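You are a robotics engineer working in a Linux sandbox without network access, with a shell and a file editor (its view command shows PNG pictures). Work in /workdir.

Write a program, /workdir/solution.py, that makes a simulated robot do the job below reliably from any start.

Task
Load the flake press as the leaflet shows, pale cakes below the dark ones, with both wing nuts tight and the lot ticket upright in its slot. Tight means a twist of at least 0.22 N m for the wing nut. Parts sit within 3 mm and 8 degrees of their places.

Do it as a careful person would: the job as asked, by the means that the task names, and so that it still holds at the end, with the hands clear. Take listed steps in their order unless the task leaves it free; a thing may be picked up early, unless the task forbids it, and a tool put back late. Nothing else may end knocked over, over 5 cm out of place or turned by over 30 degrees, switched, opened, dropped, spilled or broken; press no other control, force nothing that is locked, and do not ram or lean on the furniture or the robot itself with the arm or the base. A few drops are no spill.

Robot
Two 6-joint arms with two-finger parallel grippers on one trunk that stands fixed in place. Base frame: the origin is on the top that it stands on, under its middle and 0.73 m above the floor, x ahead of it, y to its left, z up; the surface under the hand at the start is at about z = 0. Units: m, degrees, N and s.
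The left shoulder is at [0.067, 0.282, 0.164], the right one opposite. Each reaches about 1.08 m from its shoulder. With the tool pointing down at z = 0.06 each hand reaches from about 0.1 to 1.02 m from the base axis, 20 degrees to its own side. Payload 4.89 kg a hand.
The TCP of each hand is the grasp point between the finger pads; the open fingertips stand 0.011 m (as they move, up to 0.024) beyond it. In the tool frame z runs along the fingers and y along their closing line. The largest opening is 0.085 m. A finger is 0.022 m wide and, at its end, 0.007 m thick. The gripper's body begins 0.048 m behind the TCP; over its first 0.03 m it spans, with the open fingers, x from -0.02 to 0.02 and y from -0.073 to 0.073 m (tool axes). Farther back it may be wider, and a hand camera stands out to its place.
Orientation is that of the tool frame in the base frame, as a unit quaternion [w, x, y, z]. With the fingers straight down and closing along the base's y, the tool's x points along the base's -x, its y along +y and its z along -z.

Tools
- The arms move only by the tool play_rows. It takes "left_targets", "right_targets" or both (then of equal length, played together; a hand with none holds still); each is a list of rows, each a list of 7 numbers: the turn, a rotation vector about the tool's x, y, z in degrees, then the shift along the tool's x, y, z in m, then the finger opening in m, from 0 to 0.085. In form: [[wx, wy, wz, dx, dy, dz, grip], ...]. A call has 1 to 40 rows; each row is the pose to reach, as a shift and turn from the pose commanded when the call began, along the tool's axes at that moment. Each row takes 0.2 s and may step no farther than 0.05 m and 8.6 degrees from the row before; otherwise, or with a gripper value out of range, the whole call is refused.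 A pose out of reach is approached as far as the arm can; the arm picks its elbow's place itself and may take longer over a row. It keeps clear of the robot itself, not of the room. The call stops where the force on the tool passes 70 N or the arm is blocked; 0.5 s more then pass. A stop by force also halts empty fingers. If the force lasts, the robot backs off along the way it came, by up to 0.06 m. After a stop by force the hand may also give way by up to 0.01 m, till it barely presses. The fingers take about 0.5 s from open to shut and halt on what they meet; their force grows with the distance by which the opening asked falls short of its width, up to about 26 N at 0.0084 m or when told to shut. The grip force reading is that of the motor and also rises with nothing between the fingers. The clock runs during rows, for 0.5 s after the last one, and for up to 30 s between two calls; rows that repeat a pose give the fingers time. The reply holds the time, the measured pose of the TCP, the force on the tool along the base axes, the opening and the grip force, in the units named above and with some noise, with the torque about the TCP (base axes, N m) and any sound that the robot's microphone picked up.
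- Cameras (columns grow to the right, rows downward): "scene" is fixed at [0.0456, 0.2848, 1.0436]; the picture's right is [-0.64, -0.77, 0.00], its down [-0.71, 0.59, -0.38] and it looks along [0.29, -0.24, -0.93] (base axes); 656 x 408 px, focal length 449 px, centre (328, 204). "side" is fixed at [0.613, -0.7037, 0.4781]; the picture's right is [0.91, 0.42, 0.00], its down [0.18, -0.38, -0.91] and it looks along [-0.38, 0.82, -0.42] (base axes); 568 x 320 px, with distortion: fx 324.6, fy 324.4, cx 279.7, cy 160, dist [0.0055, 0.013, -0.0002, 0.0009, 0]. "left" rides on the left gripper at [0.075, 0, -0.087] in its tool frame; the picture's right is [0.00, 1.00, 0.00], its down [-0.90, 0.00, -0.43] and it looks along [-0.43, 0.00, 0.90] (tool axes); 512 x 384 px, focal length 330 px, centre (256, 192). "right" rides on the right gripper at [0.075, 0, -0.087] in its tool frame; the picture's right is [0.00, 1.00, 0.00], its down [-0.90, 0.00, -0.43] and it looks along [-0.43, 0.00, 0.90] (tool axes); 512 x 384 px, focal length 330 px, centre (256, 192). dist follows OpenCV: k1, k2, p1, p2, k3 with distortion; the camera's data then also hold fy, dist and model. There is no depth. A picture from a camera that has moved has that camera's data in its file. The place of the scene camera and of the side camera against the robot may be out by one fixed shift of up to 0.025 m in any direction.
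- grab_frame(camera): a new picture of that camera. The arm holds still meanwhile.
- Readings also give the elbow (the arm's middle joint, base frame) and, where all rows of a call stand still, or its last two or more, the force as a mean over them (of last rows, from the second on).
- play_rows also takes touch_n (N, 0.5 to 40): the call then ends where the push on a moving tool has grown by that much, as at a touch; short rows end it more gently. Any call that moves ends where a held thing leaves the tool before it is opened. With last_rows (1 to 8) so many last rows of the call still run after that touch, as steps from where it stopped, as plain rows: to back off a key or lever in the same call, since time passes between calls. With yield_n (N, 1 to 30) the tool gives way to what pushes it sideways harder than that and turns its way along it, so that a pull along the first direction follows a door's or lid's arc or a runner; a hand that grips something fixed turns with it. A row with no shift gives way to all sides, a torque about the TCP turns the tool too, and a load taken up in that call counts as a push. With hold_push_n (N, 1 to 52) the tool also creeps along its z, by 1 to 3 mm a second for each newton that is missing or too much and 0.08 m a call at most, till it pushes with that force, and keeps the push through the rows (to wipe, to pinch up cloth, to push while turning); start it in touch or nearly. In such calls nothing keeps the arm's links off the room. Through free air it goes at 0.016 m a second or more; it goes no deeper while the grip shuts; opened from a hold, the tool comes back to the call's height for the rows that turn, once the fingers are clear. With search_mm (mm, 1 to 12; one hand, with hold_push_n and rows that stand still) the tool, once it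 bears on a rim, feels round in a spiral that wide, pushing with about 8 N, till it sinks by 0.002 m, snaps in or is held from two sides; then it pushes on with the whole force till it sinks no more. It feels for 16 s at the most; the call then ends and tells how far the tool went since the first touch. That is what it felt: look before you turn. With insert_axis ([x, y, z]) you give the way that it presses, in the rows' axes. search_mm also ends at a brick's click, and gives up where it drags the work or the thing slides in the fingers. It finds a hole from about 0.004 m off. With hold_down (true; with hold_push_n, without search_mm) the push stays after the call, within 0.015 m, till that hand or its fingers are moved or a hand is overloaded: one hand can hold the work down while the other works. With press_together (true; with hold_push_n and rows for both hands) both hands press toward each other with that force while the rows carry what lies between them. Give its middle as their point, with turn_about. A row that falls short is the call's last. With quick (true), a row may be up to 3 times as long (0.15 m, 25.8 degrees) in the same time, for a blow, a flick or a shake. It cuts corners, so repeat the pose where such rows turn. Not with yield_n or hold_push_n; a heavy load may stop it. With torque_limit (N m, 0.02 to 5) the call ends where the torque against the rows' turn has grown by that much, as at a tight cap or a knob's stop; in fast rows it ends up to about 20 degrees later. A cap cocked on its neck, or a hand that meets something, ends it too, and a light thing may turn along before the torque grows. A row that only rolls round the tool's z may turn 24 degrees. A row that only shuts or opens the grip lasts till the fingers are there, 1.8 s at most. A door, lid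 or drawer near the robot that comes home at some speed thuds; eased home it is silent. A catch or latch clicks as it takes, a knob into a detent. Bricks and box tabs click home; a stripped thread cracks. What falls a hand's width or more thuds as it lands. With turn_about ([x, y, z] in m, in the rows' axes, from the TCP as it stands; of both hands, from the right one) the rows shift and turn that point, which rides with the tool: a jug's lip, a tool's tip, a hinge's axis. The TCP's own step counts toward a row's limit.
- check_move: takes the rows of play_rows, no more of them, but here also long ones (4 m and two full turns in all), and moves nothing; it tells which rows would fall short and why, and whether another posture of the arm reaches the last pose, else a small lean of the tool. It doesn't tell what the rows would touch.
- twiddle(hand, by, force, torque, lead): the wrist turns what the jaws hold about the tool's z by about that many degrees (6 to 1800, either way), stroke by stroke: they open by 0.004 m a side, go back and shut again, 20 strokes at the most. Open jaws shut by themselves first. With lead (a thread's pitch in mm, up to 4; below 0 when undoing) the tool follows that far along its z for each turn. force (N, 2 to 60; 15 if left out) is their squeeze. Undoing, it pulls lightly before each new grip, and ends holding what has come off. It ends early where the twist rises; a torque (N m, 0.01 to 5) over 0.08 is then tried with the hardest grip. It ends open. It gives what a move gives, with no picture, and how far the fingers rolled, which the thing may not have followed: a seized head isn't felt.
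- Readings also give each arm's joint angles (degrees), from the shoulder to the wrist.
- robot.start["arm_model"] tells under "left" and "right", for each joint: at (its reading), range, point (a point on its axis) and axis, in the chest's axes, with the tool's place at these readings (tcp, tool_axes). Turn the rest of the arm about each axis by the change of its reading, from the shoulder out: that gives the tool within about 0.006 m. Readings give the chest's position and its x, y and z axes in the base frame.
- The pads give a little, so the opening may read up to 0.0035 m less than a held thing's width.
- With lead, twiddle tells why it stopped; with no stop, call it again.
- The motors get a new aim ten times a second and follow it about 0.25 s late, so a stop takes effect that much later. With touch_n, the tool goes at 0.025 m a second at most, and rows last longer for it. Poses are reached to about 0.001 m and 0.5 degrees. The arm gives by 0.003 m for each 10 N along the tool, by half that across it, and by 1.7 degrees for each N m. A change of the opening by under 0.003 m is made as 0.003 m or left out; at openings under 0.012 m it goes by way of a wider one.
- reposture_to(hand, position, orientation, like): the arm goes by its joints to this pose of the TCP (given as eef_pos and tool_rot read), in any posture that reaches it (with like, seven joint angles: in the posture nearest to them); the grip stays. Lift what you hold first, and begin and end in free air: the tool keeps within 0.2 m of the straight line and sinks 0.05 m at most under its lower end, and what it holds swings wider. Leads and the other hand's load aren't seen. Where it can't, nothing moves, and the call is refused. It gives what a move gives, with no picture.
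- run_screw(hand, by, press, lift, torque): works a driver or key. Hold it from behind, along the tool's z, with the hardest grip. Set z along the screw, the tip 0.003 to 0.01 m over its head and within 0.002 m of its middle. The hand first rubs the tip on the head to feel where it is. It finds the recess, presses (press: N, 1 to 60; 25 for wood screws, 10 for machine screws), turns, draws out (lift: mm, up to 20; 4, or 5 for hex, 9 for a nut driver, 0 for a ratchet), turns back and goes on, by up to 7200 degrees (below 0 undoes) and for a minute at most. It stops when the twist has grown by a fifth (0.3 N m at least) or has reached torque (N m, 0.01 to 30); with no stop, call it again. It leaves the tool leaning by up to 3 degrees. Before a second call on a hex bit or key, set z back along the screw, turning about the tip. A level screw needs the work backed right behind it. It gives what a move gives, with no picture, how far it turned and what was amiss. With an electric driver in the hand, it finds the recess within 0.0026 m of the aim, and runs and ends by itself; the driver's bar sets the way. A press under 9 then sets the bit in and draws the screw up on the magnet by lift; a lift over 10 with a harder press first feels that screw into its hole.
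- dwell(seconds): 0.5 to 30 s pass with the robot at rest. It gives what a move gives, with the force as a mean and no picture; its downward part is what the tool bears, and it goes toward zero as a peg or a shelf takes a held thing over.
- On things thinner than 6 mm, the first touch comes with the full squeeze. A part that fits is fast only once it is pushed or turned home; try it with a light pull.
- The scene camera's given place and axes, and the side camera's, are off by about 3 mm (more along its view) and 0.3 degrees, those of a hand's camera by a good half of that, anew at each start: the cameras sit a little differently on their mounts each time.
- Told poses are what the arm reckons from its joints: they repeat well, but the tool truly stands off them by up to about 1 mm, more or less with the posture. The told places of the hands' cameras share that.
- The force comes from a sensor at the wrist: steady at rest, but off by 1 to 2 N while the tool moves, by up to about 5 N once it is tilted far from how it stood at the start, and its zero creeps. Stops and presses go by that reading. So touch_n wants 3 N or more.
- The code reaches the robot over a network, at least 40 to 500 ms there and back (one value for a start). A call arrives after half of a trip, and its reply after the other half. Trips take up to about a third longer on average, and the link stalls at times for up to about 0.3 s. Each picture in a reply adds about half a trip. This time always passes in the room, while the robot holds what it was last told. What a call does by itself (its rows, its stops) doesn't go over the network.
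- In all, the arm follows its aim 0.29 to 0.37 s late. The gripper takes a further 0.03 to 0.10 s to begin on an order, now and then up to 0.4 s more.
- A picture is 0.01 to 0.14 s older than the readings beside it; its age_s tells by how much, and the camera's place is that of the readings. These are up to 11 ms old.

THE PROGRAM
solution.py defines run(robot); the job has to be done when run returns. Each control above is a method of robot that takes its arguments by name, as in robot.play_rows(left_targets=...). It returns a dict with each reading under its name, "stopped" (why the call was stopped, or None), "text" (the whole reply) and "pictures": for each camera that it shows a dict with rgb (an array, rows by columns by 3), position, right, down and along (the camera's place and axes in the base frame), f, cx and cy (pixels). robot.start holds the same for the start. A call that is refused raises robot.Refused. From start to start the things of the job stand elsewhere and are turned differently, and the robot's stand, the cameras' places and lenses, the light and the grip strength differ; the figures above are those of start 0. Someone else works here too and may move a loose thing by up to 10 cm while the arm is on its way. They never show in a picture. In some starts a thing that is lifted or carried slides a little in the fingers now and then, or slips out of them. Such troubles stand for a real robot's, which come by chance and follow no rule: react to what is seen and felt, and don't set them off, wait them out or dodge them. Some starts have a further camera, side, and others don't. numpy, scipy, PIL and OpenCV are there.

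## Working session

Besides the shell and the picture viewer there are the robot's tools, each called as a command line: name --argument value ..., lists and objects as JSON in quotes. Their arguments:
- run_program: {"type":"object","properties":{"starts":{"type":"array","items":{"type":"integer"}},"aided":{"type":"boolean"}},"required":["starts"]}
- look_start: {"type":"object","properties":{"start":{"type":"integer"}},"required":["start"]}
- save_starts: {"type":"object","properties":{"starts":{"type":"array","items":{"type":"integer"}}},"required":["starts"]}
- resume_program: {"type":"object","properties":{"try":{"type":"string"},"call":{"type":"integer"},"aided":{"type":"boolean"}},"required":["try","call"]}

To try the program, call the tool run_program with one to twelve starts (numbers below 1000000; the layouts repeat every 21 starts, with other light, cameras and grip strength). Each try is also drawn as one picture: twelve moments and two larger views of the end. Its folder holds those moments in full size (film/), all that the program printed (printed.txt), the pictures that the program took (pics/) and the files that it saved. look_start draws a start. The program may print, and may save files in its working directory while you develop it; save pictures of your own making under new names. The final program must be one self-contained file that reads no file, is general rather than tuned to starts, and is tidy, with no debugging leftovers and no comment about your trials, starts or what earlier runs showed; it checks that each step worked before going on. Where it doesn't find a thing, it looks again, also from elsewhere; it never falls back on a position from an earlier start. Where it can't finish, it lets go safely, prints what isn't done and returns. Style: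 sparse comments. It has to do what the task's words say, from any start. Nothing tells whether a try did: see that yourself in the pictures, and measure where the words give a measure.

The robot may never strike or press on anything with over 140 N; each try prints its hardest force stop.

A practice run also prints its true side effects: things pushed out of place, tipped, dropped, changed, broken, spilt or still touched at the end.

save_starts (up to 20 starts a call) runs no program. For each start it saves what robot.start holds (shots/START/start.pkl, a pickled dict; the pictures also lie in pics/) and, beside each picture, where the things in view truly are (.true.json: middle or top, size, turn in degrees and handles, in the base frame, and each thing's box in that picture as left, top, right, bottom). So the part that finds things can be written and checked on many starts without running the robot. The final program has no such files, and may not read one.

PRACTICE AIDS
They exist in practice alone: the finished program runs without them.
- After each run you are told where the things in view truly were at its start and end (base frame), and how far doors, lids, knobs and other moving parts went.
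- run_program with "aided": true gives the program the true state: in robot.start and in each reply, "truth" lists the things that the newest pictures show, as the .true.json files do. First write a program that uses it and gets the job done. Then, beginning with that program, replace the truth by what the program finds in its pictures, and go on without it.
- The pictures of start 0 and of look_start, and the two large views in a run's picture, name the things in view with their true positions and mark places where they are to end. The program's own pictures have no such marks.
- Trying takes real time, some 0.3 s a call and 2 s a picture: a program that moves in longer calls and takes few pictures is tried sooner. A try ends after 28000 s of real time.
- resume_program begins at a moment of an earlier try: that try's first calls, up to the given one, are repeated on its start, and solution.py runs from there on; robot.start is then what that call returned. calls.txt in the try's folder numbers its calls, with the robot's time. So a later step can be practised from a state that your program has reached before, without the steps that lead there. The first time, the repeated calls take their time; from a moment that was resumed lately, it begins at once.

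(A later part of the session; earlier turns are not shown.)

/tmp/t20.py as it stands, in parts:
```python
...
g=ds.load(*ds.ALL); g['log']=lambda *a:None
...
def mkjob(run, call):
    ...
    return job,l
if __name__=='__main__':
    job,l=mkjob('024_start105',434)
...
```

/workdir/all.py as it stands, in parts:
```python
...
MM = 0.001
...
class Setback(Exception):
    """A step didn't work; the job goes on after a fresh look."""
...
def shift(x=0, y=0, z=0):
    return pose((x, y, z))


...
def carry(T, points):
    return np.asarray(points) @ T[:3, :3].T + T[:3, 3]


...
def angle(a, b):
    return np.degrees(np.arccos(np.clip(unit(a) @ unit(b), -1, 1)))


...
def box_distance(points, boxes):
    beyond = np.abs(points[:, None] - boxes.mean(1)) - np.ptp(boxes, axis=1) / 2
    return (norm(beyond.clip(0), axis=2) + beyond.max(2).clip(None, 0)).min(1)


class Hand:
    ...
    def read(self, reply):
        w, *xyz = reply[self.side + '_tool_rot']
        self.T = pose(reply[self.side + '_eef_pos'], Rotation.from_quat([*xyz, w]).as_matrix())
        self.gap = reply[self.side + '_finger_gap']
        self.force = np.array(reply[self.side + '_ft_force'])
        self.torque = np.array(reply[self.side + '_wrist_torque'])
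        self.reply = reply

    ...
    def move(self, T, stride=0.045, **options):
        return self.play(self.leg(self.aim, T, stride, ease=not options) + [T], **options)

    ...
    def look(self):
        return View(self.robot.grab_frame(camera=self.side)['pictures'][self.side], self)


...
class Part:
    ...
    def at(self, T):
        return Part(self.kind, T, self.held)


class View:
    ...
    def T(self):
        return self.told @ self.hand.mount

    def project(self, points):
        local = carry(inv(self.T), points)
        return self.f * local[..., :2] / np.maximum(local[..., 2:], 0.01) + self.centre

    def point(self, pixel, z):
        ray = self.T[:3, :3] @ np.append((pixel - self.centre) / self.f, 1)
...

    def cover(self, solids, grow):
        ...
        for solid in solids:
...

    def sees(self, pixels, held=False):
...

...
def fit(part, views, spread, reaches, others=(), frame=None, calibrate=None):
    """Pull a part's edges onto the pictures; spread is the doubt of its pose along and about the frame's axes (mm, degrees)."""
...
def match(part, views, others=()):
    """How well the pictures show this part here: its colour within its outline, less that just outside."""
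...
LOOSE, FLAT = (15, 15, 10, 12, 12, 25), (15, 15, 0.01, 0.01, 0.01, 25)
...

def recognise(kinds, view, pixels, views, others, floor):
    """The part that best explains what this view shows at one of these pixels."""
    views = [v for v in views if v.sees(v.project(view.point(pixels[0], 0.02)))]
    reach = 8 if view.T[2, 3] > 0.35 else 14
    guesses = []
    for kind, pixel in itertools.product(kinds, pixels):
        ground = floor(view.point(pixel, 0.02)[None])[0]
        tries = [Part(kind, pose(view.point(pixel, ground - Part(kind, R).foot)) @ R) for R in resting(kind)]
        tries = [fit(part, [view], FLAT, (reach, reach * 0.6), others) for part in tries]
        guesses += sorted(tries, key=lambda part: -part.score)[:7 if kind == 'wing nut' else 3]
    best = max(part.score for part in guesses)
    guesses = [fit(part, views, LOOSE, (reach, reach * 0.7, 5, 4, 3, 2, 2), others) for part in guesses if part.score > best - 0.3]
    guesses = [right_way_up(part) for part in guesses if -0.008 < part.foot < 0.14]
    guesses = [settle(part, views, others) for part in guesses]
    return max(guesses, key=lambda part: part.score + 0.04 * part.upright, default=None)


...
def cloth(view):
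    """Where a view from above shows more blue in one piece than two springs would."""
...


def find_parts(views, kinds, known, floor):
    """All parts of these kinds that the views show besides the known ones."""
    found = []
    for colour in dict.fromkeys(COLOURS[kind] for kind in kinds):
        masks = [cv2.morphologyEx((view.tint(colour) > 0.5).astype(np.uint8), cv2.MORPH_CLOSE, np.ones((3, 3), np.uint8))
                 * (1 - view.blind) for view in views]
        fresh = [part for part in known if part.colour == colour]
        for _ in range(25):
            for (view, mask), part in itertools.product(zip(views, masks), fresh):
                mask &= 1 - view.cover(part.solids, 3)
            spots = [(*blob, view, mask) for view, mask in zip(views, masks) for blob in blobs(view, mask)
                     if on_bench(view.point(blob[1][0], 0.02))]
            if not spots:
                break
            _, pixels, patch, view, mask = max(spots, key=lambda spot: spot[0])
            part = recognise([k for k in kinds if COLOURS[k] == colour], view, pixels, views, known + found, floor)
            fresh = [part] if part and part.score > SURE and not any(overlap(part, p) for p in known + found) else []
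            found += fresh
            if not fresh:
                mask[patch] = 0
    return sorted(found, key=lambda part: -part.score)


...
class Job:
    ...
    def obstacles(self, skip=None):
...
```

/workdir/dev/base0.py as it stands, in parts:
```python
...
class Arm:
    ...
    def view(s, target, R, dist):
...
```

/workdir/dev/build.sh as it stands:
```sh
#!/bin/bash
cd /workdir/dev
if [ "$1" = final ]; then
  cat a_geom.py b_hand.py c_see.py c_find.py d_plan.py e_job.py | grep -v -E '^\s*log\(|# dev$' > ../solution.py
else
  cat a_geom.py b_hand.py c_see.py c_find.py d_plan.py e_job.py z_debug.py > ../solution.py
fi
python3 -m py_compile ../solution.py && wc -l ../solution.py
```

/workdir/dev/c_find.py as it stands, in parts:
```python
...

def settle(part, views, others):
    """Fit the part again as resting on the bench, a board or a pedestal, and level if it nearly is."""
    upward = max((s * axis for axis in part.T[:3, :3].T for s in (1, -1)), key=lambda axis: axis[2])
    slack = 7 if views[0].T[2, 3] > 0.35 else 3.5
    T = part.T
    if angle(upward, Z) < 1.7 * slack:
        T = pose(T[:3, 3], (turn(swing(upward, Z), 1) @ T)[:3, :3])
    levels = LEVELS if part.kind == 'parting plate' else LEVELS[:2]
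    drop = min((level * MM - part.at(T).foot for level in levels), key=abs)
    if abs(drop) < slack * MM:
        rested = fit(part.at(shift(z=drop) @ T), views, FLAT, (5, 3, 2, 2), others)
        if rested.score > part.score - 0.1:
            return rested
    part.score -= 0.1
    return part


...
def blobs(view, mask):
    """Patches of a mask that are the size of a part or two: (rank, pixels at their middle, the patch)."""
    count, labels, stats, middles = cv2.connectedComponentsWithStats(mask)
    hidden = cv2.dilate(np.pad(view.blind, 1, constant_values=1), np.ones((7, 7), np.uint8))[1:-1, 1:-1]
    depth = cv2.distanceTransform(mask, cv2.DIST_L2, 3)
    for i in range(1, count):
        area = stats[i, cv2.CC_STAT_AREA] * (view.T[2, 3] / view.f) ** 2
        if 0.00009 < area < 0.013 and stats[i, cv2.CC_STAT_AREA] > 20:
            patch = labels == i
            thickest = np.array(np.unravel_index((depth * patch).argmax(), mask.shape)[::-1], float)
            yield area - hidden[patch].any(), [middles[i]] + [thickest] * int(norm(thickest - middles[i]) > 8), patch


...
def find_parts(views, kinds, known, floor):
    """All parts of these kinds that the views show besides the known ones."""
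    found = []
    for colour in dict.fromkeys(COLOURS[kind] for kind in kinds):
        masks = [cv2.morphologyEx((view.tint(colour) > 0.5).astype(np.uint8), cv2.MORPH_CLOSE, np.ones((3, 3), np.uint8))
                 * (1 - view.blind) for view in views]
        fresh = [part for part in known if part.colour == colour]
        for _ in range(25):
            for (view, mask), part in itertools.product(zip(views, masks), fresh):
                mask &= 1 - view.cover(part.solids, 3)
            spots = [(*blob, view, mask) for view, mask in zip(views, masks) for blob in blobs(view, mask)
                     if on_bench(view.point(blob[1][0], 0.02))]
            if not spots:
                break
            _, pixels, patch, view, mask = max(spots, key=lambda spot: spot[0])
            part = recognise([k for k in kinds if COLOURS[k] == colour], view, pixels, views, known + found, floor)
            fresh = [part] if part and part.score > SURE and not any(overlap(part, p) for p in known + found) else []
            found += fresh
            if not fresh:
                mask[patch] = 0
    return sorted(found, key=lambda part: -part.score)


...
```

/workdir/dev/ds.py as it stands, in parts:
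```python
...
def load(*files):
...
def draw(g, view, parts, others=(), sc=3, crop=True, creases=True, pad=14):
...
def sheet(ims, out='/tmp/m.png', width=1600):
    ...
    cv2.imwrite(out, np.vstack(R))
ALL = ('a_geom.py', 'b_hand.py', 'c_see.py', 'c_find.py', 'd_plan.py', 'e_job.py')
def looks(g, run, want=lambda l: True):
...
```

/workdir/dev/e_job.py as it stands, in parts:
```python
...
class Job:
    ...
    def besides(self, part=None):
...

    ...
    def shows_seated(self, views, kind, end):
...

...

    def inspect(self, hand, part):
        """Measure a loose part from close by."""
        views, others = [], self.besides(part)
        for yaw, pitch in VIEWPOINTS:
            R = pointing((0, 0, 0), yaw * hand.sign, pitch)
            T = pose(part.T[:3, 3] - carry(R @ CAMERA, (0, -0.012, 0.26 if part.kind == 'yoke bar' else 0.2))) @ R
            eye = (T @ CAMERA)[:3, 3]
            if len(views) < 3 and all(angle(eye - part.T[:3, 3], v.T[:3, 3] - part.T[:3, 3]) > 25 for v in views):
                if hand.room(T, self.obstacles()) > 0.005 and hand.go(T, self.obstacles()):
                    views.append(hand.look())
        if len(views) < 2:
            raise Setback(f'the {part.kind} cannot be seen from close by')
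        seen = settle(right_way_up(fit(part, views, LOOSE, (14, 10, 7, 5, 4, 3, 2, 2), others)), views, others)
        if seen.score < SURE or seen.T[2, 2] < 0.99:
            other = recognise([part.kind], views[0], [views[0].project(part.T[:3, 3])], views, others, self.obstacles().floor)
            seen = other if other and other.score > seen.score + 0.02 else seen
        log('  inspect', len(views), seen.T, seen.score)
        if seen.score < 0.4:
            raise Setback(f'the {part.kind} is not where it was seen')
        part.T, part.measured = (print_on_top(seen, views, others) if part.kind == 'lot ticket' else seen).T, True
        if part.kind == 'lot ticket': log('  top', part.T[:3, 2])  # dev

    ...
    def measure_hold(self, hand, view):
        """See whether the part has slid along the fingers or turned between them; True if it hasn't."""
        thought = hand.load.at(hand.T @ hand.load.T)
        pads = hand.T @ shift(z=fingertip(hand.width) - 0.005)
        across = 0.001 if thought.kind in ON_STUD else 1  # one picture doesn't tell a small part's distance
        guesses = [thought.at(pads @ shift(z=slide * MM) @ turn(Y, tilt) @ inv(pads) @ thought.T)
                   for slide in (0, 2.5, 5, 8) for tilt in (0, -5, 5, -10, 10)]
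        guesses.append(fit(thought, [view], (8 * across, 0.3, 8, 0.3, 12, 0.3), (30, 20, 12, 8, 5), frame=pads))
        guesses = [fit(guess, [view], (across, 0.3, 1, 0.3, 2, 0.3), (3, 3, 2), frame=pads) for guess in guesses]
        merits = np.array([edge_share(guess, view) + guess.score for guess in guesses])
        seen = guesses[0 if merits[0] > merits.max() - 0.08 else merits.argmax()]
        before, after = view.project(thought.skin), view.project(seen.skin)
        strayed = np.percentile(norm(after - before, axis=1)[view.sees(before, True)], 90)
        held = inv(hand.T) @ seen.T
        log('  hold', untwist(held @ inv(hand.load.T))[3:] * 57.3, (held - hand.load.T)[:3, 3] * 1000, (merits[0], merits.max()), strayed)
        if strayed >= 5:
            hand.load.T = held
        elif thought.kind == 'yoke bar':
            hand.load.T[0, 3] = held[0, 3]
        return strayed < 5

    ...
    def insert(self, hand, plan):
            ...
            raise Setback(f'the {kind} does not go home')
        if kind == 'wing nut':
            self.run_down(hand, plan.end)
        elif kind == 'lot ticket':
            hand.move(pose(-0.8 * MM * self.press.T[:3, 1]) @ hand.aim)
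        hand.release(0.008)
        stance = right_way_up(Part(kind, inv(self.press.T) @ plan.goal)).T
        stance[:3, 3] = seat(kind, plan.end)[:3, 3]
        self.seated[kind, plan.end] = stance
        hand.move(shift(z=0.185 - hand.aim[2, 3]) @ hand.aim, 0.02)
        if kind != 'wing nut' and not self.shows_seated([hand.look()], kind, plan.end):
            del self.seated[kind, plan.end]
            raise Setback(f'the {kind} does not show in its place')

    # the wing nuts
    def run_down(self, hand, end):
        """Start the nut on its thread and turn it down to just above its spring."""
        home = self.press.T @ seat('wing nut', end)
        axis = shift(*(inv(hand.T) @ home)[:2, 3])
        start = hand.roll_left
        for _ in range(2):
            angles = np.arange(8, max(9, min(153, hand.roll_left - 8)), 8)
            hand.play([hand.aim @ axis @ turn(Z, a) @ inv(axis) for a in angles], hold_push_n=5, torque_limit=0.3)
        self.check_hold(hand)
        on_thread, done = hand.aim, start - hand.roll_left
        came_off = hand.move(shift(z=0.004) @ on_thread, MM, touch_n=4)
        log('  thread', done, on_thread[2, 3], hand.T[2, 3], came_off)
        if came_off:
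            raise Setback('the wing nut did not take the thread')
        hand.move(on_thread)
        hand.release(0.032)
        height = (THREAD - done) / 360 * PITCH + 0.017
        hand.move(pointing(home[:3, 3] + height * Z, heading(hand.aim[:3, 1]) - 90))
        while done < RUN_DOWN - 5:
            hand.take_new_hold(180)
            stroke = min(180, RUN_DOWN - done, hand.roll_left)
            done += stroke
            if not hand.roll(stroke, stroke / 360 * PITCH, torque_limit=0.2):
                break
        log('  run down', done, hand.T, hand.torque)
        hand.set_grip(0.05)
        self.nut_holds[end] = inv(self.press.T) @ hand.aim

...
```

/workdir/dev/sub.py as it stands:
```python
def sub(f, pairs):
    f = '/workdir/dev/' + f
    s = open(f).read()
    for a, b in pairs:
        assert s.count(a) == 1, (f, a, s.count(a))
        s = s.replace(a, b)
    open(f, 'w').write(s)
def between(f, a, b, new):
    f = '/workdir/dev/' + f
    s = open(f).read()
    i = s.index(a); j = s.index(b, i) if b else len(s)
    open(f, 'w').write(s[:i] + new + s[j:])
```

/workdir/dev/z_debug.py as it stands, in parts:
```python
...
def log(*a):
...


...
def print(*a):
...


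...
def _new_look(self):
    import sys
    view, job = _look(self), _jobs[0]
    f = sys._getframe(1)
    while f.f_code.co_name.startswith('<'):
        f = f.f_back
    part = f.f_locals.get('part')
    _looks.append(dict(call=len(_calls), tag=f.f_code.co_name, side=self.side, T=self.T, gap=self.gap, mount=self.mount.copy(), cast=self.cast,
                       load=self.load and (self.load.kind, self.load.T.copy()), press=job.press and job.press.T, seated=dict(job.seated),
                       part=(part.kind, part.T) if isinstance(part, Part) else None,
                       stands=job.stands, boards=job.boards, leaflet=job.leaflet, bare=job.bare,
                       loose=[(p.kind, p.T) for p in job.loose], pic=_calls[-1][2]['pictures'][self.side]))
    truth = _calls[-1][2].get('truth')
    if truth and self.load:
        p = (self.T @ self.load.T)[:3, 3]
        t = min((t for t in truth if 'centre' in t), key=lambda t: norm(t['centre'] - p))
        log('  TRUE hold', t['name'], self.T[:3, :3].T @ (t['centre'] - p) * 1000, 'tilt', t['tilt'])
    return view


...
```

View /tmp/m.png

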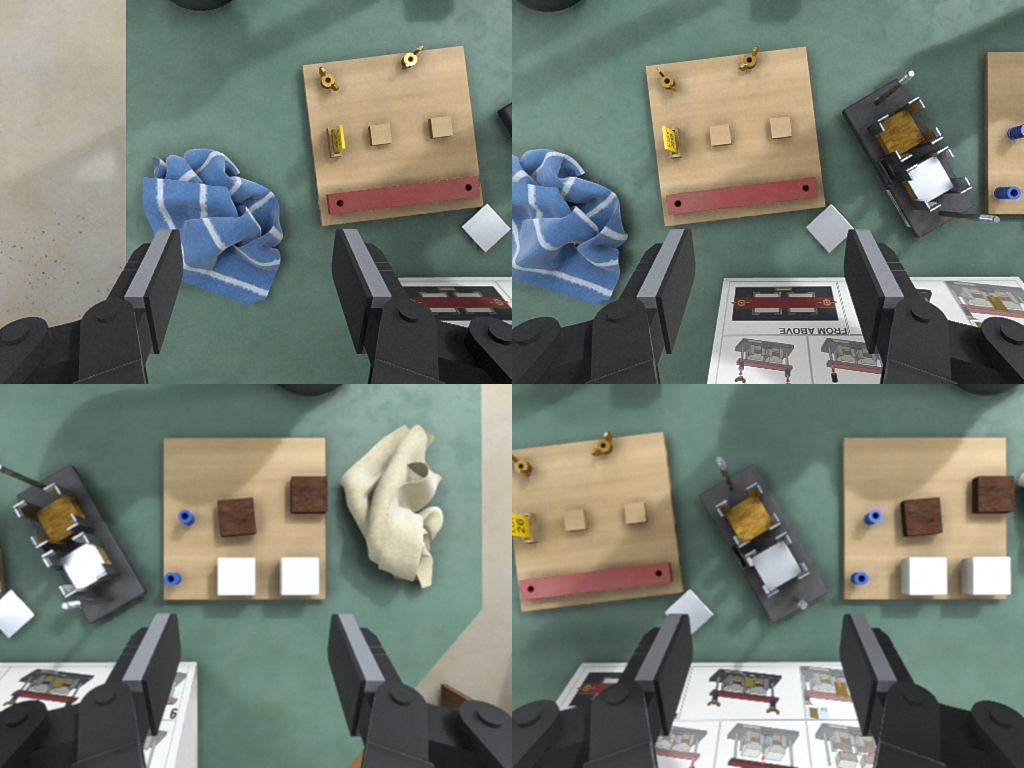

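```bash
cd /workdir/dev; cat > /tmp/t22.py <<'E'
exec(open('/tmp/t20.py').read().split("if __name__")[0])
run,a,b=sys.argv[1],int(sys.argv[2]),int(sys.argv[3]); kinds=sys.argv[4].split(',')
L=list(ds.looks(g,run,lambda l:a<=l['call']<=b and l['tag']=='survey'))
job,l=mkjob(run,b)
views=[v for _,v in L]
for v in views: v.blind|=cloth(v)|v.cover([job.leaflet],4)
rec=g['recognise']
def loud(kinds,view,pixels,*a):
    p=rec(kinds,view,pixels,*a); print(views.index(view),np.round(pixels[0]),view.point(pixels[0],0.02).round(3),p and (p.kind,p.T[:3,3].round(3),round(angle(p.T[:3,2],Z)),round(p.score,2))); return p
g['recognise']=loud
t=time.time()
found=g['find_parts'](views,kinds,[job.press,*job.assembly],job.obstacles().floor)
print([(p.kind,p.T[:3,3].round(3)) for p in found],time.time()-t)
E
python3 /tmp/t22.py 025_start121 281 304 "parting plate,follower block"; python3 /tmp/t22.py 024_start118 0 25 "parting plate,follower block"
```

```text
3 [476. 190.] [0.397 0.406 0.02 ] ('follower block', array([0.399, 0.399, 0.025]), 0, np.float64(0.85))
3 [412. 192.] [0.399 0.318 0.02 ] ('follower block', array([0.399, 0.314, 0.025]), 0, np.float64(0.86))
3 [288. 179.] [0.38  0.145 0.02 ] ('follower block', array([0.372, 0.135, 0.025]), 90, np.float64(0.33))
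2 [ 86. 224.] [0.442 0.104 0.02 ] ('follower block', array([0.432, 0.111, 0.036]), 90, np.float64(0.17))
1 [449. 198.] [0.41  0.167 0.02 ] ('parting plate', array([0.408, 0.163, 0.025]), 90, np.float64(0.27))
2 [130. 205.] [0.416 0.165 0.02 ] ('parting plate', array([0.419, 0.157, 0.025]), 90, np.float64(0.22))
2 [385. 181.] [0.384 0.521 0.02 ] ('parting plate', array([0.391, 0.523, 0.024]), 78, np.float64(0.39))
2 [326. 116.] [0.292 0.44  0.02 ] ('parting plate', array([0.288, 0.44 , 0.037]), 78, np.float64(0.21))
2 [ 47. 174.] [0.372 0.05  0.02 ] ('parting plate', array([0.365, 0.068, 0.036]), 90, np.float64(0.13))
2 [ 66. 206.] [0.417 0.076 0.02 ] ('parting plate', array([0.415, 0.092, 0.039]), 74, np.float64(0.23))
1 [435. 155.] [0.35  0.149 0.02 ] ('follower block', array([0.359, 0.128, 0.025]), 90, np.float64(0.22))
1 [477. 218.] [0.438 0.206 0.02 ] ('parting plate', array([0.438, 0.203, 0.025]), 90, np.float64(0.18))
2 [ 19. 123.] [0.301 0.011 0.02 ] ('parting plate', array([0.299, 0.052, 0.046]), 78, np.float64(0.14))
0 [461.  68.] [ 0.23  -0.055  0.02 ] ('parting plate', array([ 0.207, -0.059,  0.035]), 66, np.float64(0.08))
3 [264. 229.] [0.45  0.111 0.02 ] ('parting plate', array([0.454, 0.106, 0.036]), 90, np.float64(0.14))
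1 [394.  77.] [0.241 0.092 0.02 ] ('follower block', array([0.255, 0.1  , 0.025]), 90, np.float64(0.02))
2 [ 52. 103.] [0.273 0.057 0.02 ] ('parting plate', array([0.264, 0.082, 0.036]), 90, np.float64(0.13))
2 [ 37. 158.] [0.349 0.036 0.02 ] ('parting plate', array([0.365, 0.069, 0.045]), 90, np.float64(0.24))
1 [425. 136.] [0.323 0.134 0.02 ] ('parting plate', array([0.332, 0.13 , 0.025]), 90, np.float64(0.29))
3 [209.  79.] [0.241 0.036 0.02 ] ('follower block', array([0.238, 0.046, 0.025]), 90, np.float64(0.03))
2 [63. 91.] [0.256 0.072 0.02 ] ('follower block', array([0.261, 0.071, 0.036]), 90, np.float64(0.1))
2 [ 79. 153.] [0.342 0.095 0.02 ] ('follower block', array([0.36 , 0.091, 0.036]), 90, np.float64(0.19))
1 [422. 206.] [0.421 0.13  0.02 ] ('follower block', array([0.427, 0.136, 0.025]), 90, np.float64(0.07))
3 [243. 102.] [0.274 0.084 0.02 ] ('parting plate', array([0.272, 0.084, 0.025]), 90, np.float64(0.12))
3 [209. 122.] [0.3   0.036 0.02 ] ('parting plate', array([0.301, 0.057, 0.045]), 90, np.float64(0.17))
[('follower block', array([0.399, 0.314, 0.025])), ('follower block', array([0.399, 0.399, 0.025]))] 11.89418625831604
1 [402. 187.] [0.393 0.306 0.02 ] ('parting plate', array([0.394, 0.3  , 0.037]), 1, np.float64(0.77))
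0 [163. 188.] [0.394 0.211 0.02 ] ('follower block', array([0.394, 0.215, 0.025]), 0, np.float64(0.82))
3 [133. 129.] [ 0.311 -0.268  0.02 ] ('parting plate', array([ 0.311, -0.266,  0.023]), 0, np.float64(0.94))
2 [369. 133.] [ 0.316 -0.179  0.02 ] ('parting plate', array([ 0.317, -0.182,  0.023]), 0, np.float64(0.94))
3 [340.  96.] [0.264 0.021 0.02 ] ('follower block', array([0.256, 0.025, 0.025]), 90, np.float64(0.19))
3 [319.  76.] [ 0.237 -0.009  0.02 ] ('follower block', array([ 0.251, -0.005,  0.021]), 17, np.float64(0.31))
3 [362.  48.] [0.197 0.051 0.02 ] ('parting plate', array([0.196, 0.052, 0.025]), 90, np.float64(0.05))
1 [178.  48.] [ 0.198 -0.007  0.02 ] ('follower block', array([0.2  , 0.018, 0.014]), 0, np.float64(0.02))
2 [495. 136.] [ 0.32  -0.004  0.02 ] ('parting plate', array([ 0.322, -0.014,  0.025]), 90, np.float64(0.17))
2 [446. 158.] [ 0.351 -0.072  0.02 ] ('parting plate', array([ 0.361, -0.077,  0.022]), 62, np.float64(0.23))
1 [125. 203.] [ 0.414 -0.082  0.02 ] ('parting plate', array([ 0.413, -0.078,  0.025]), 90, np.float64(0.06))
3 [347. 132.] [0.315 0.03  0.02 ] ('parting plate', array([0.335, 0.022, 0.025]), 90, np.float64(0.13))
2 [399.  66.] [ 0.222 -0.138  0.02 ] ('follower block', array([ 0.189, -0.138,  0.025]), 0, np.float64(0.03))
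2 [482. 174.] [ 0.373 -0.023  0.02 ] ('parting plate', array([ 0.389, -0.033,  0.045]), 90, np.float64(0.1))
3 [342. 149.] [0.339 0.022 0.02 ] ('parting plate', array([0.34 , 0.015, 0.045]), 90, np.float64(0.16))
3 [329. 187.] [0.391 0.005 0.02 ] ('parting plate', array([0.389, 0.003, 0.025]), 90, np.float64(0.06))
3 [304. 136.] [ 0.32  -0.031  0.02 ] ('parting plate', array([ 0.322, -0.033,  0.045]), 90, np.float64(0.08))
3 [309. 203.] [ 0.414 -0.023  0.02 ] ('follower block', array([ 0.397, -0.044,  0.036]), 90, np.float64(0.06))
1 [162.  81.] [ 0.244 -0.029  0.02 ] ('parting plate', array([ 0.244, -0.008,  0.024]), 77, np.float64(0.36))
3 [290. 174.] [ 0.374 -0.05   0.02 ] ('parting plate', array([ 0.38 , -0.044,  0.025]), 90, np.float64(0.1))
1 [149. 118.] [ 0.295 -0.048  0.02 ] ('follower block', array([ 0.297, -0.049,  0.014]), 0, np.float64(0.0))
3 [445.  77.] [0.238 0.167 0.02 ] ('parting plate', array([0.234, 0.164, 0.025]), 90, np.float64(0.07))
1 [187. 132.] [0.315 0.005 0.02 ] ('parting plate', array([0.34 , 0.015, 0.045]), 90, np.float64(0.16))
3 [427. 139.] [0.324 0.141 0.02 ] ('follower block', array([0.311, 0.148, 0.025]), 0, np.float64(0.02))
1 [200.  95.] [0.263 0.024 0.02 ] ('parting plate', array([0.269, 0.029, 0.045]), 90, np.float64(0.12))
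[('parting plate', array([ 0.311, -0.266,  0.023])), ('parting plate', array([ 0.317, -0.182,  0.023])), ('follower block', array([0.394, 0.215, 0.025])), ('parting plate', array([0.394, 0.3  , 0.037]))] 11.27599048614502
```

```bash
cd /workdir/dev; cat > /tmp/t23.py <<'E'
exec(open('/tmp/t20.py').read().split("if __name__")[0])
L=list(ds.looks(g,'024_start118',lambda l:l['call']<=25 and l['tag']=='survey'))
job,l=mkjob('024_start118',25)
views=[v for _,v in L]
for v in views: v.blind|=cloth(v)|v.cover([job.leaflet],4)
st=g['settle']
def loud(p,*a):
    s0=p.score; q=st(p,*a); print(p.kind,p.T[:3,3].round(3),round(angle(p.T[:3,2],Z)),round(s0,2),'->',q.T[:3,3].round(3),round(q.score,2)); return q
g['settle']=loud
p=g['recognise'](['parting plate','follower block'],views[1],[np.array([402.,187])],views,[job.press],job.obstacles().floor)
f=Part('follower block',shift(.3955,.3005,.025))
print([match(f,[v]) for v in views])
ds.sheet([ds.draw(g,v,[q],sc=5) for v in views[:2] for q in (p,fit(f,views,FLAT,(5,3,2)))])
E
python3 /tmp/t23.py
```

```text
parting plate [0.394 0.3   0.037] 1 0.87 -> [0.394 0.3   0.037] 0.77
parting plate [0.393 0.317 0.033] 80 0.58 -> [0.393 0.317 0.033] 0.48
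parting plate [0.394 0.28  0.031] 89 0.45 -> [0.394 0.276 0.036] 0.38
follower block [0.394 0.299 0.026] 1 0.76 -> [0.394 0.3   0.025] 0.74
follower block [0.394 0.299 0.026] 1 0.77 -> [0.394 0.3   0.025] 0.76
follower block [0.394 0.302 0.05 ] 67 0.82 -> [0.394 0.302 0.05 ] 0.72
[np.float64(0.5863647205490796), np.float64(0.5081516023678841), np.float64(0.0), np.float64(0.0)]
```

View /tmp/m.png

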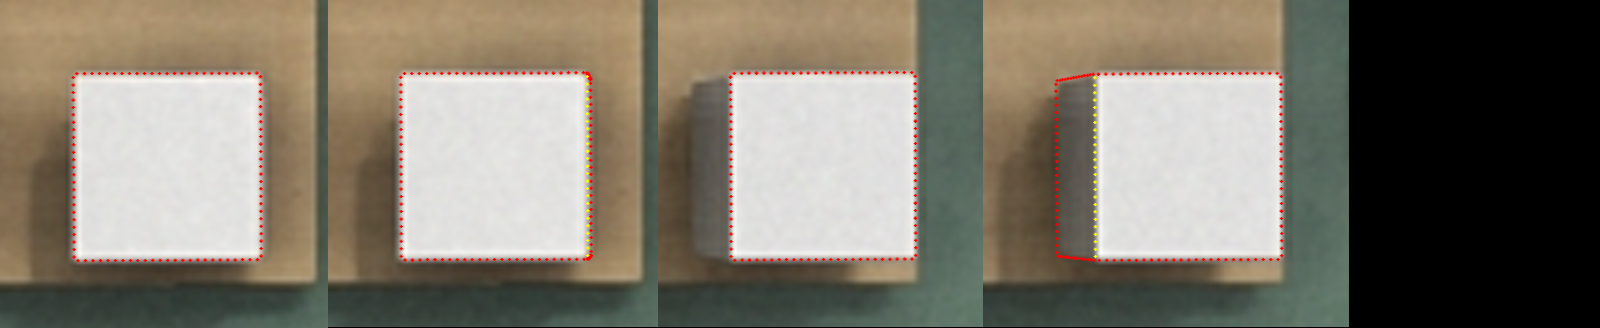

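```bash
cd /workdir; grep -h "  thread" runs/02[0145]*/log.txt | awk '{printf "%s/%.1f ", $3, ($5-$4)*1000}'; echo; python3 - <<'E'
import pickle,glob,numpy as np
for f in sorted(glob.glob('/workdir/runs/02[45]*/calls.pkl')):
    c=pickle.load(open(f,'rb'))
    for i,x in enumerate(c):
        if x[1].get('touch_n')==4:
            s='left' if 'left_targets' in x[1] else 'right'
            print(round(c[i-1][2][s+'_ft_force'][2],1), round(x[2][s+'_ft_force'][2],1), bool(x[2]['stopped']), end='; ')
E
```

```text
303.8/0.0 303.4/0.0 304/0.0 303.9/0.0 304/0.0 303.9/0.0 303.7/0.1 303.8/0.0 303.8/0.0 303.9/0.0 304/0.1 303.5/0.0 303.9/0.0 303.9/0.0 303.3/0.0 304.3/0.0 295.9/0.1 304.4/0.0 304/0.0 304/0.0 303.6/0.0 303.6/0.0 303.9/0.1 304/0.0 304.2/0.0 303.9/0.0 303.7/0.0 303.8/0.0 303.9/0.0 303.8/0.0 
5.6 0.5 True; 3.3 0.3 True; 2.3 0.1 True; 3.8 -0.5 True; 3.8 0.3 True; 3.8 0.6 True; 5.3 1.5 True; 4.0 1.3 True; 3.9 0.3 True; 4.8 0.1 True; 3.9 1.0 True; 5.0 0.5 True; 5.7 -3.4 False; 3.4 -0.9 True; 3.9 -1.3 True; 4.6 -0.3 True; 4.7 -0.3 True; 
```

```bash
cd /workdir/dev; python3 - <<'E'
from sub import *
sub('z_debug.py',[("'tilt', t['tilt'])","'tilt', t.get('tilt'))")])
sub('c_find.py',[
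("yield area - hidden[patch].any(), [middles","yield area * (0.3 if hidden[patch].any() else 1), [middles"),
("for _ in range(25):","for _ in range(30):"),
('''    part.score -= 0.1
    return part
''','''    propped = abs(drop) < slack * MM or any(lies_on(part, other) for other in others)
    part.score -= 0.1 if propped else 0.25
    return part
'''),
('''def settle(part''','''def lies_on(part, other):
    half = part.shape.size / 2
    return box_distance(carry(inv(part.T), other.skin), np.array([[-half, half]])).min() < 0.005


def settle(part'''),
])
sub('e_job.py',[
('''        came_off = hand.move(shift(z=0.004) @ on_thread, MM, touch_n=4)
        log('  thread', done, on_thread[2, 3], hand.T[2, 3], came_off)
        if came_off:
''','''        hand.move(shift(z=0.007) @ on_thread, MM, touch_n=4)
        log('  thread', done, on_thread[2, 3], hand.T[2, 3])
        if hand.T[2, 3] > on_thread[2, 3] + 0.003:
'''),
('''    def inspect(self, hand, part):
        """Measure a loose part from close by."""
        views, others = [], self.besides(part)
''','''    def look_round(self, hand, part, distance):
        views = []
'''),
("(0, -0.012, 0.26 if part.kind == 'yoke bar' else 0.2))) @ R","(0, -0.012, distance))) @ R"),
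('''            raise Setback(f'the {part.kind} cannot be seen from close by')
''','''            raise Setback(f'the {part.kind} cannot be seen from close by')
        return views

    def inspect(self, hand, part):
        """Measure a loose part from close by."""
        views, others = self.look_round(hand, part, 0.26 if part.kind == 'yoke bar' else 0.2), self.besides(part)
'''),
('''        if kind != 'wing nut' and not self.shows_seated([hand.look()], kind, plan.end):
            del self.seated[kind, plan.end]
            raise Setback(f'the {kind} does not show in its place')
''','''        if kind != 'wing nut':
            views = self.look_round(hand, Part(kind, plan.goal), 0.26) if kind == 'lot ticket' else [hand.look()]
            if not self.shows_seated(views, kind, plan.end):
                raise Setback(f'the {kind} does not show in its place')
        self.seated[kind, plan.end] = stance
'''),
('''        self.seated[kind, plan.end] = stance
        hand.move(shift(z=0.185''','''        hand.move(shift(z=0.185'''),
('''        thought = hand.load.at(hand.T @ hand.load.T)
''','''        thought = hand.load.at(hand.T @ hand.load.T)
        if thought.kind == 'lot ticket' and hand.width < 0.01:
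            return True  # it shows only its edge
'''),
("guesses = [fit(guess, [view], (across, 0.3, 1, 0.3, 2, 0.3)","guesses = [fit(guess, [view], (across, 0.7, 1, 0.3, 2, 0.3)"),
])
E
sed -n '/def insert/,/the wing nuts/p' e_job.py
```

```text
    def insert(self, hand, plan):
        kind = hand.load.kind
        goal = shift(z=RUN_DOWN / 360 * PITCH * (kind == 'wing nut')) @ plan.goal
        T = goal @ inv(hand.load.T)
        rim = (STUD_TOP if kind in STACK[4:] else SLOT_TOP if kind == 'lot ticket' else GUIDE_TOP) * MM - Part(kind, goal).foot
        home = np.clip(rim - 0.003, 0.0015, 0.012)  # a part that has slid in the fingers lands early
        beyond = 0.003 * (kind not in LOWEST_TIPS)
        hand.move(shift(z=hand.aim[2, 3] - T[2, 3]) @ T)
        above = self.lower(hand, T, 5 if kind in ('wing nut', 'lot ticket') else 8, beyond)
        log('  lowered', above * 1000, rim * 1000, hand.force, (hand.T - T)[:2, 3] * 1000)
        for _ in range(1 if kind == 'wing nut' else 2):
            if above < min(home, 0.003):
                break
            if above > rim - 0.003 or kind in STACK[4:] and above > home:  # a stud's thread ends in a step
                hand.play([hand.aim] * 2, hold_push_n=8, search_mm=4)
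                log('  search', [l for l in hand.reply['text'].split('\n') if 'first touch' in l])
            T[:2, 3] = hand.T[:2, 3]
            above = self.lower(hand, T, 12, beyond)
            log('  again', above * 1000, hand.force)
        if above >= home and kind != 'wing nut':
            raise Setback(f'the {kind} does not go home')
        if kind == 'wing nut':
            self.run_down(hand, plan.end)
        elif kind == 'lot ticket':
            hand.move(pose(-0.8 * MM * self.press.T[:3, 1]) @ hand.aim)
        hand.release(0.008)
        stance = right_way_up(Part(kind, inv(self.press.T) @ plan.goal)).T
        stance[:3, 3] = seat(kind, plan.end)[:3, 3]
        hand.move(shift(z=0.185 - hand.aim[2, 3]) @ hand.aim, 0.02)
        if kind != 'wing nut':
            views = self.look_round(hand, Part(kind, plan.goal), 0.26) if kind == 'lot ticket' else [hand.look()]
            if not self.shows_seated(views, kind, plan.end):
                raise Setback(f'the {kind} does not show in its place')
        self.seated[kind, plan.end] = stance

    # the wing nuts
```

```bash
cd /workdir/dev; python3 - <<'E'
from sub import *
sub('e_job.py',[
('''        seen = guesses[0 if merits[0] > merits.max() - 0.08 else merits.argmax()]
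        before, after = view.project(thought.skin), view.project(seen.skin)
        strayed = np.percentile(norm(after - before, axis=1)[view.sees(before, True)], 90)
        held = inv(hand.T) @ seen.T
''','''        held = inv(hand.T) @ guesses[0 if merits[0] > merits.max() - 0.08 else merits.argmax()].T
        held[1, 3] = hand.load.T[1, 3]
        before, after = view.project(thought.skin), view.project(thought.at(hand.T @ held).skin)
        strayed = np.percentile(norm(after - before, axis=1)[view.sees(before, True)], 90)
'''),
])
E
cat /tmp/t12.py
```

```text
import sys; sys.path.insert(0,'/workdir/dev')
from ds import *
import re
g=load(*ALL); globals().update(g)
for run in sys.argv[1:]:
    true={int(m.group(1)):m.group(2) for m in re.finditer(r'\[(\d+)\]\s+TRUE hold .*? (\[.*)',open(f'/workdir/runs/{run}/log.txt').read())}
    lastk=None;n=0;small=[]
    for l,v in looks(g,run,lambda l:l['tag'] in('deliver','set_down')):
        k=l['load'][0]
        n=n+1 if k==lastk else 0; lastk=k
        if n>2: continue
        h=v.hand; h.width=h.gap; out=[]
        g['log']=lambda *a: out.extend(a)
        Job.measure_hold(None,h,v)
        if out[-1]>3.5: print(run[-3:],l['call'],k[:8],out[1].round(1),out[2].round(1),'%.2f %.2f %.1f'%(*out[3],out[4]),'TRUE',true.get(l['call']))
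        else: small.append(round(out[-1],1))
    print(np.array(small))
```

```bash
cd /workdir/dev; sed -i 's/        if out\[-1\]>3.5/        if not out: continue\n        if out[-1]>3/; s/print(np.array(small))/print(len(small), max(small))/' /tmp/t12.py; (python3 /tmp/t12.py 025_start119 025_start121 025_start122 025_start123 021_start112 > /tmp/o1 & python3 /tmp/t12.py 025_start124 025_start126 024_start109 024_start113 021_start114 > /tmp/o2; wait); cat /tmp/o1 /tmp/o2 | sed 's/  */ /g; s/\[ /[/g'
```

```text
119 246 follower [0. 1.7 0. ] [-0. 0. 0.9] 1.46 1.48 3.0 TRUE [0.3, -0.5, -0.3] tilt 0
119 518 wing nut [0.1 -0.3 0. ] [0. 0. 2.] 1.52 1.55 3.6 TRUE [0.8, 0.2, 0.2] tilt 0
15 3.0
14 2.7
122 137 parting [-0.1 -1.7 0.2] [-1.5 0. -0.4] 1.25 1.25 4.3 TRUE [-0.5, -0.2, -0.8] tilt 2
122 303 yoke bar [0. 0.6 -0.2] [-1. 0. -0.1] 1.64 1.65 4.1 TRUE [0.3, -0.0, -0.2] tilt 0
122 397 wing nut [0. -0. 0.] [0. 0. -2.2] 1.43 1.46 3.7 TRUE [-1.6, -0.1, 0.0] tilt 0
12 2.7
123 242 dark cak [-0.1 1.2 -0. ] [-1.5 0. 1.3] 1.34 1.36 3.1 TRUE [-0.1, -0.1, 0.4] tilt 0
12 2.5
112 385 die spri [-0. -1.1 -0. ] [0.1 0. 3. ] 1.22 1.48 5.7 TRUE [0.0, -0.6, 0.3] tilt 10
14 2.6
124 136 parting [-0. -1.3 0. ] [-0.2 0. 2.9] 1.56 1.67 4.4 TRUE [0.9, 0.2, 2.3] tilt 1
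124 163 parting [-0. -3.1 -0. ] [-1.3 0. 5.7] 1.28 1.66 6.5 TRUE [-1.3, -0.3, 4.8] tilt 1
124 249 follower [0.1 1.3 -0.1] [-1.6 0. 1.1] 1.43 1.44 3.7 TRUE [-1.0, -0.2, -0.4] tilt 0
124 325 follower [0.1 -0.5 -0.1] [-0.5 0. 2.4] 1.36 1.37 4.6 TRUE [-0.9, -0.0, 0.7] tilt 180
124 417 die spri [-0. -5.6 -0. ] [0.1 0. 3.8] 0.74 1.57 8.9 TRUE [-0.6, -0.6, 1.9] tilt 165
124 420 die spri [-0. -0.8 -0.1] [-0. 0. -2.7] 1.53 1.53 4.4 TRUE [-0.4, -1.0, -2.7] tilt 89
124 442 die spri [0. -0.7 -0. ] [0. 0. 2.6] 1.50 1.51 4.6 TRUE [-0.3, 0.5, 0.2] tilt 170
124 546 wing nut [0. 0.2 0.2] [-0. 0. -2.5] 1.41 1.41 4.5 TRUE [-0.1, 0.3, -0.5] tilt 0
124 617 wing nut [-0. 0.2 -0. ] [-0. 0. -1.9] 1.41 1.42 3.6 TRUE [-0.9, -0.8, 0.3] tilt 1
9 3.0
126 443 wing nut [-0.1 -1. 0.1] [-0. 0. -2.6] 1.35 1.41 4.6 TRUE [-0.1, 0.2, 0.0] tilt 40
14 2.5
109 78 pale cak [-0. 0.8 -0.2] [-1.1 0. 0.2] 1.39 1.39 3.2 TRUE [-1.3, -0.6, -0.1] tilt 0
109 301 yoke bar [0. 0.4 0.2] [1.3 0. 0.1] 1.49 1.49 4.5 TRUE [1.2, -0.4, 0.3] tilt 0
109 362 die spri [-0. -0.4 -0. ] [0. 0. 2.5] 1.47 1.54 4.2 TRUE [-0.2, -0.6, -0.4] tilt 170
12 2.5
113 159 parting [0.2 -0.1 -0.3] [-1.4 0. -0.1] 1.24 1.24 3.6 TRUE [0.5, -0.2, -0.4] tilt 2
113 265 dark cak [0. 1.1 -0.1] [-1.5 0. 1.3] 1.08 1.09 3.1 TRUE [-0.3, -0.0, 0.6] tilt 0
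113 580 wing nut [-0. 2.3 0.1] [0.1 0. -2.8] 1.49 1.52 4.5 TRUE [0.3, -0.0, 0.2] tilt 18
13 2.6
114 100 pale cak [0.1 -1.5 -0.1] [-1.5 0. 4.7] 1.56 1.58 6.2 TRUE [-1.5, 0.3, 4.5] tilt 1
114 160 parting [-0. 0.2 0.1] [-0.6 0. 4.7] 0.93 1.45 7.0 TRUE [0.5, 0.1, 4.1] tilt 0
114 416 die spri [0.1 -0.2 0. ] [0. 0. 1.9] 1.56 1.57 3.6 TRUE [-0.3, 0.4, 2.9] tilt 1
13 2.9
```

```bash
cd /workdir/dev; ./build.sh
```

```text
1617 ../solution.py
```

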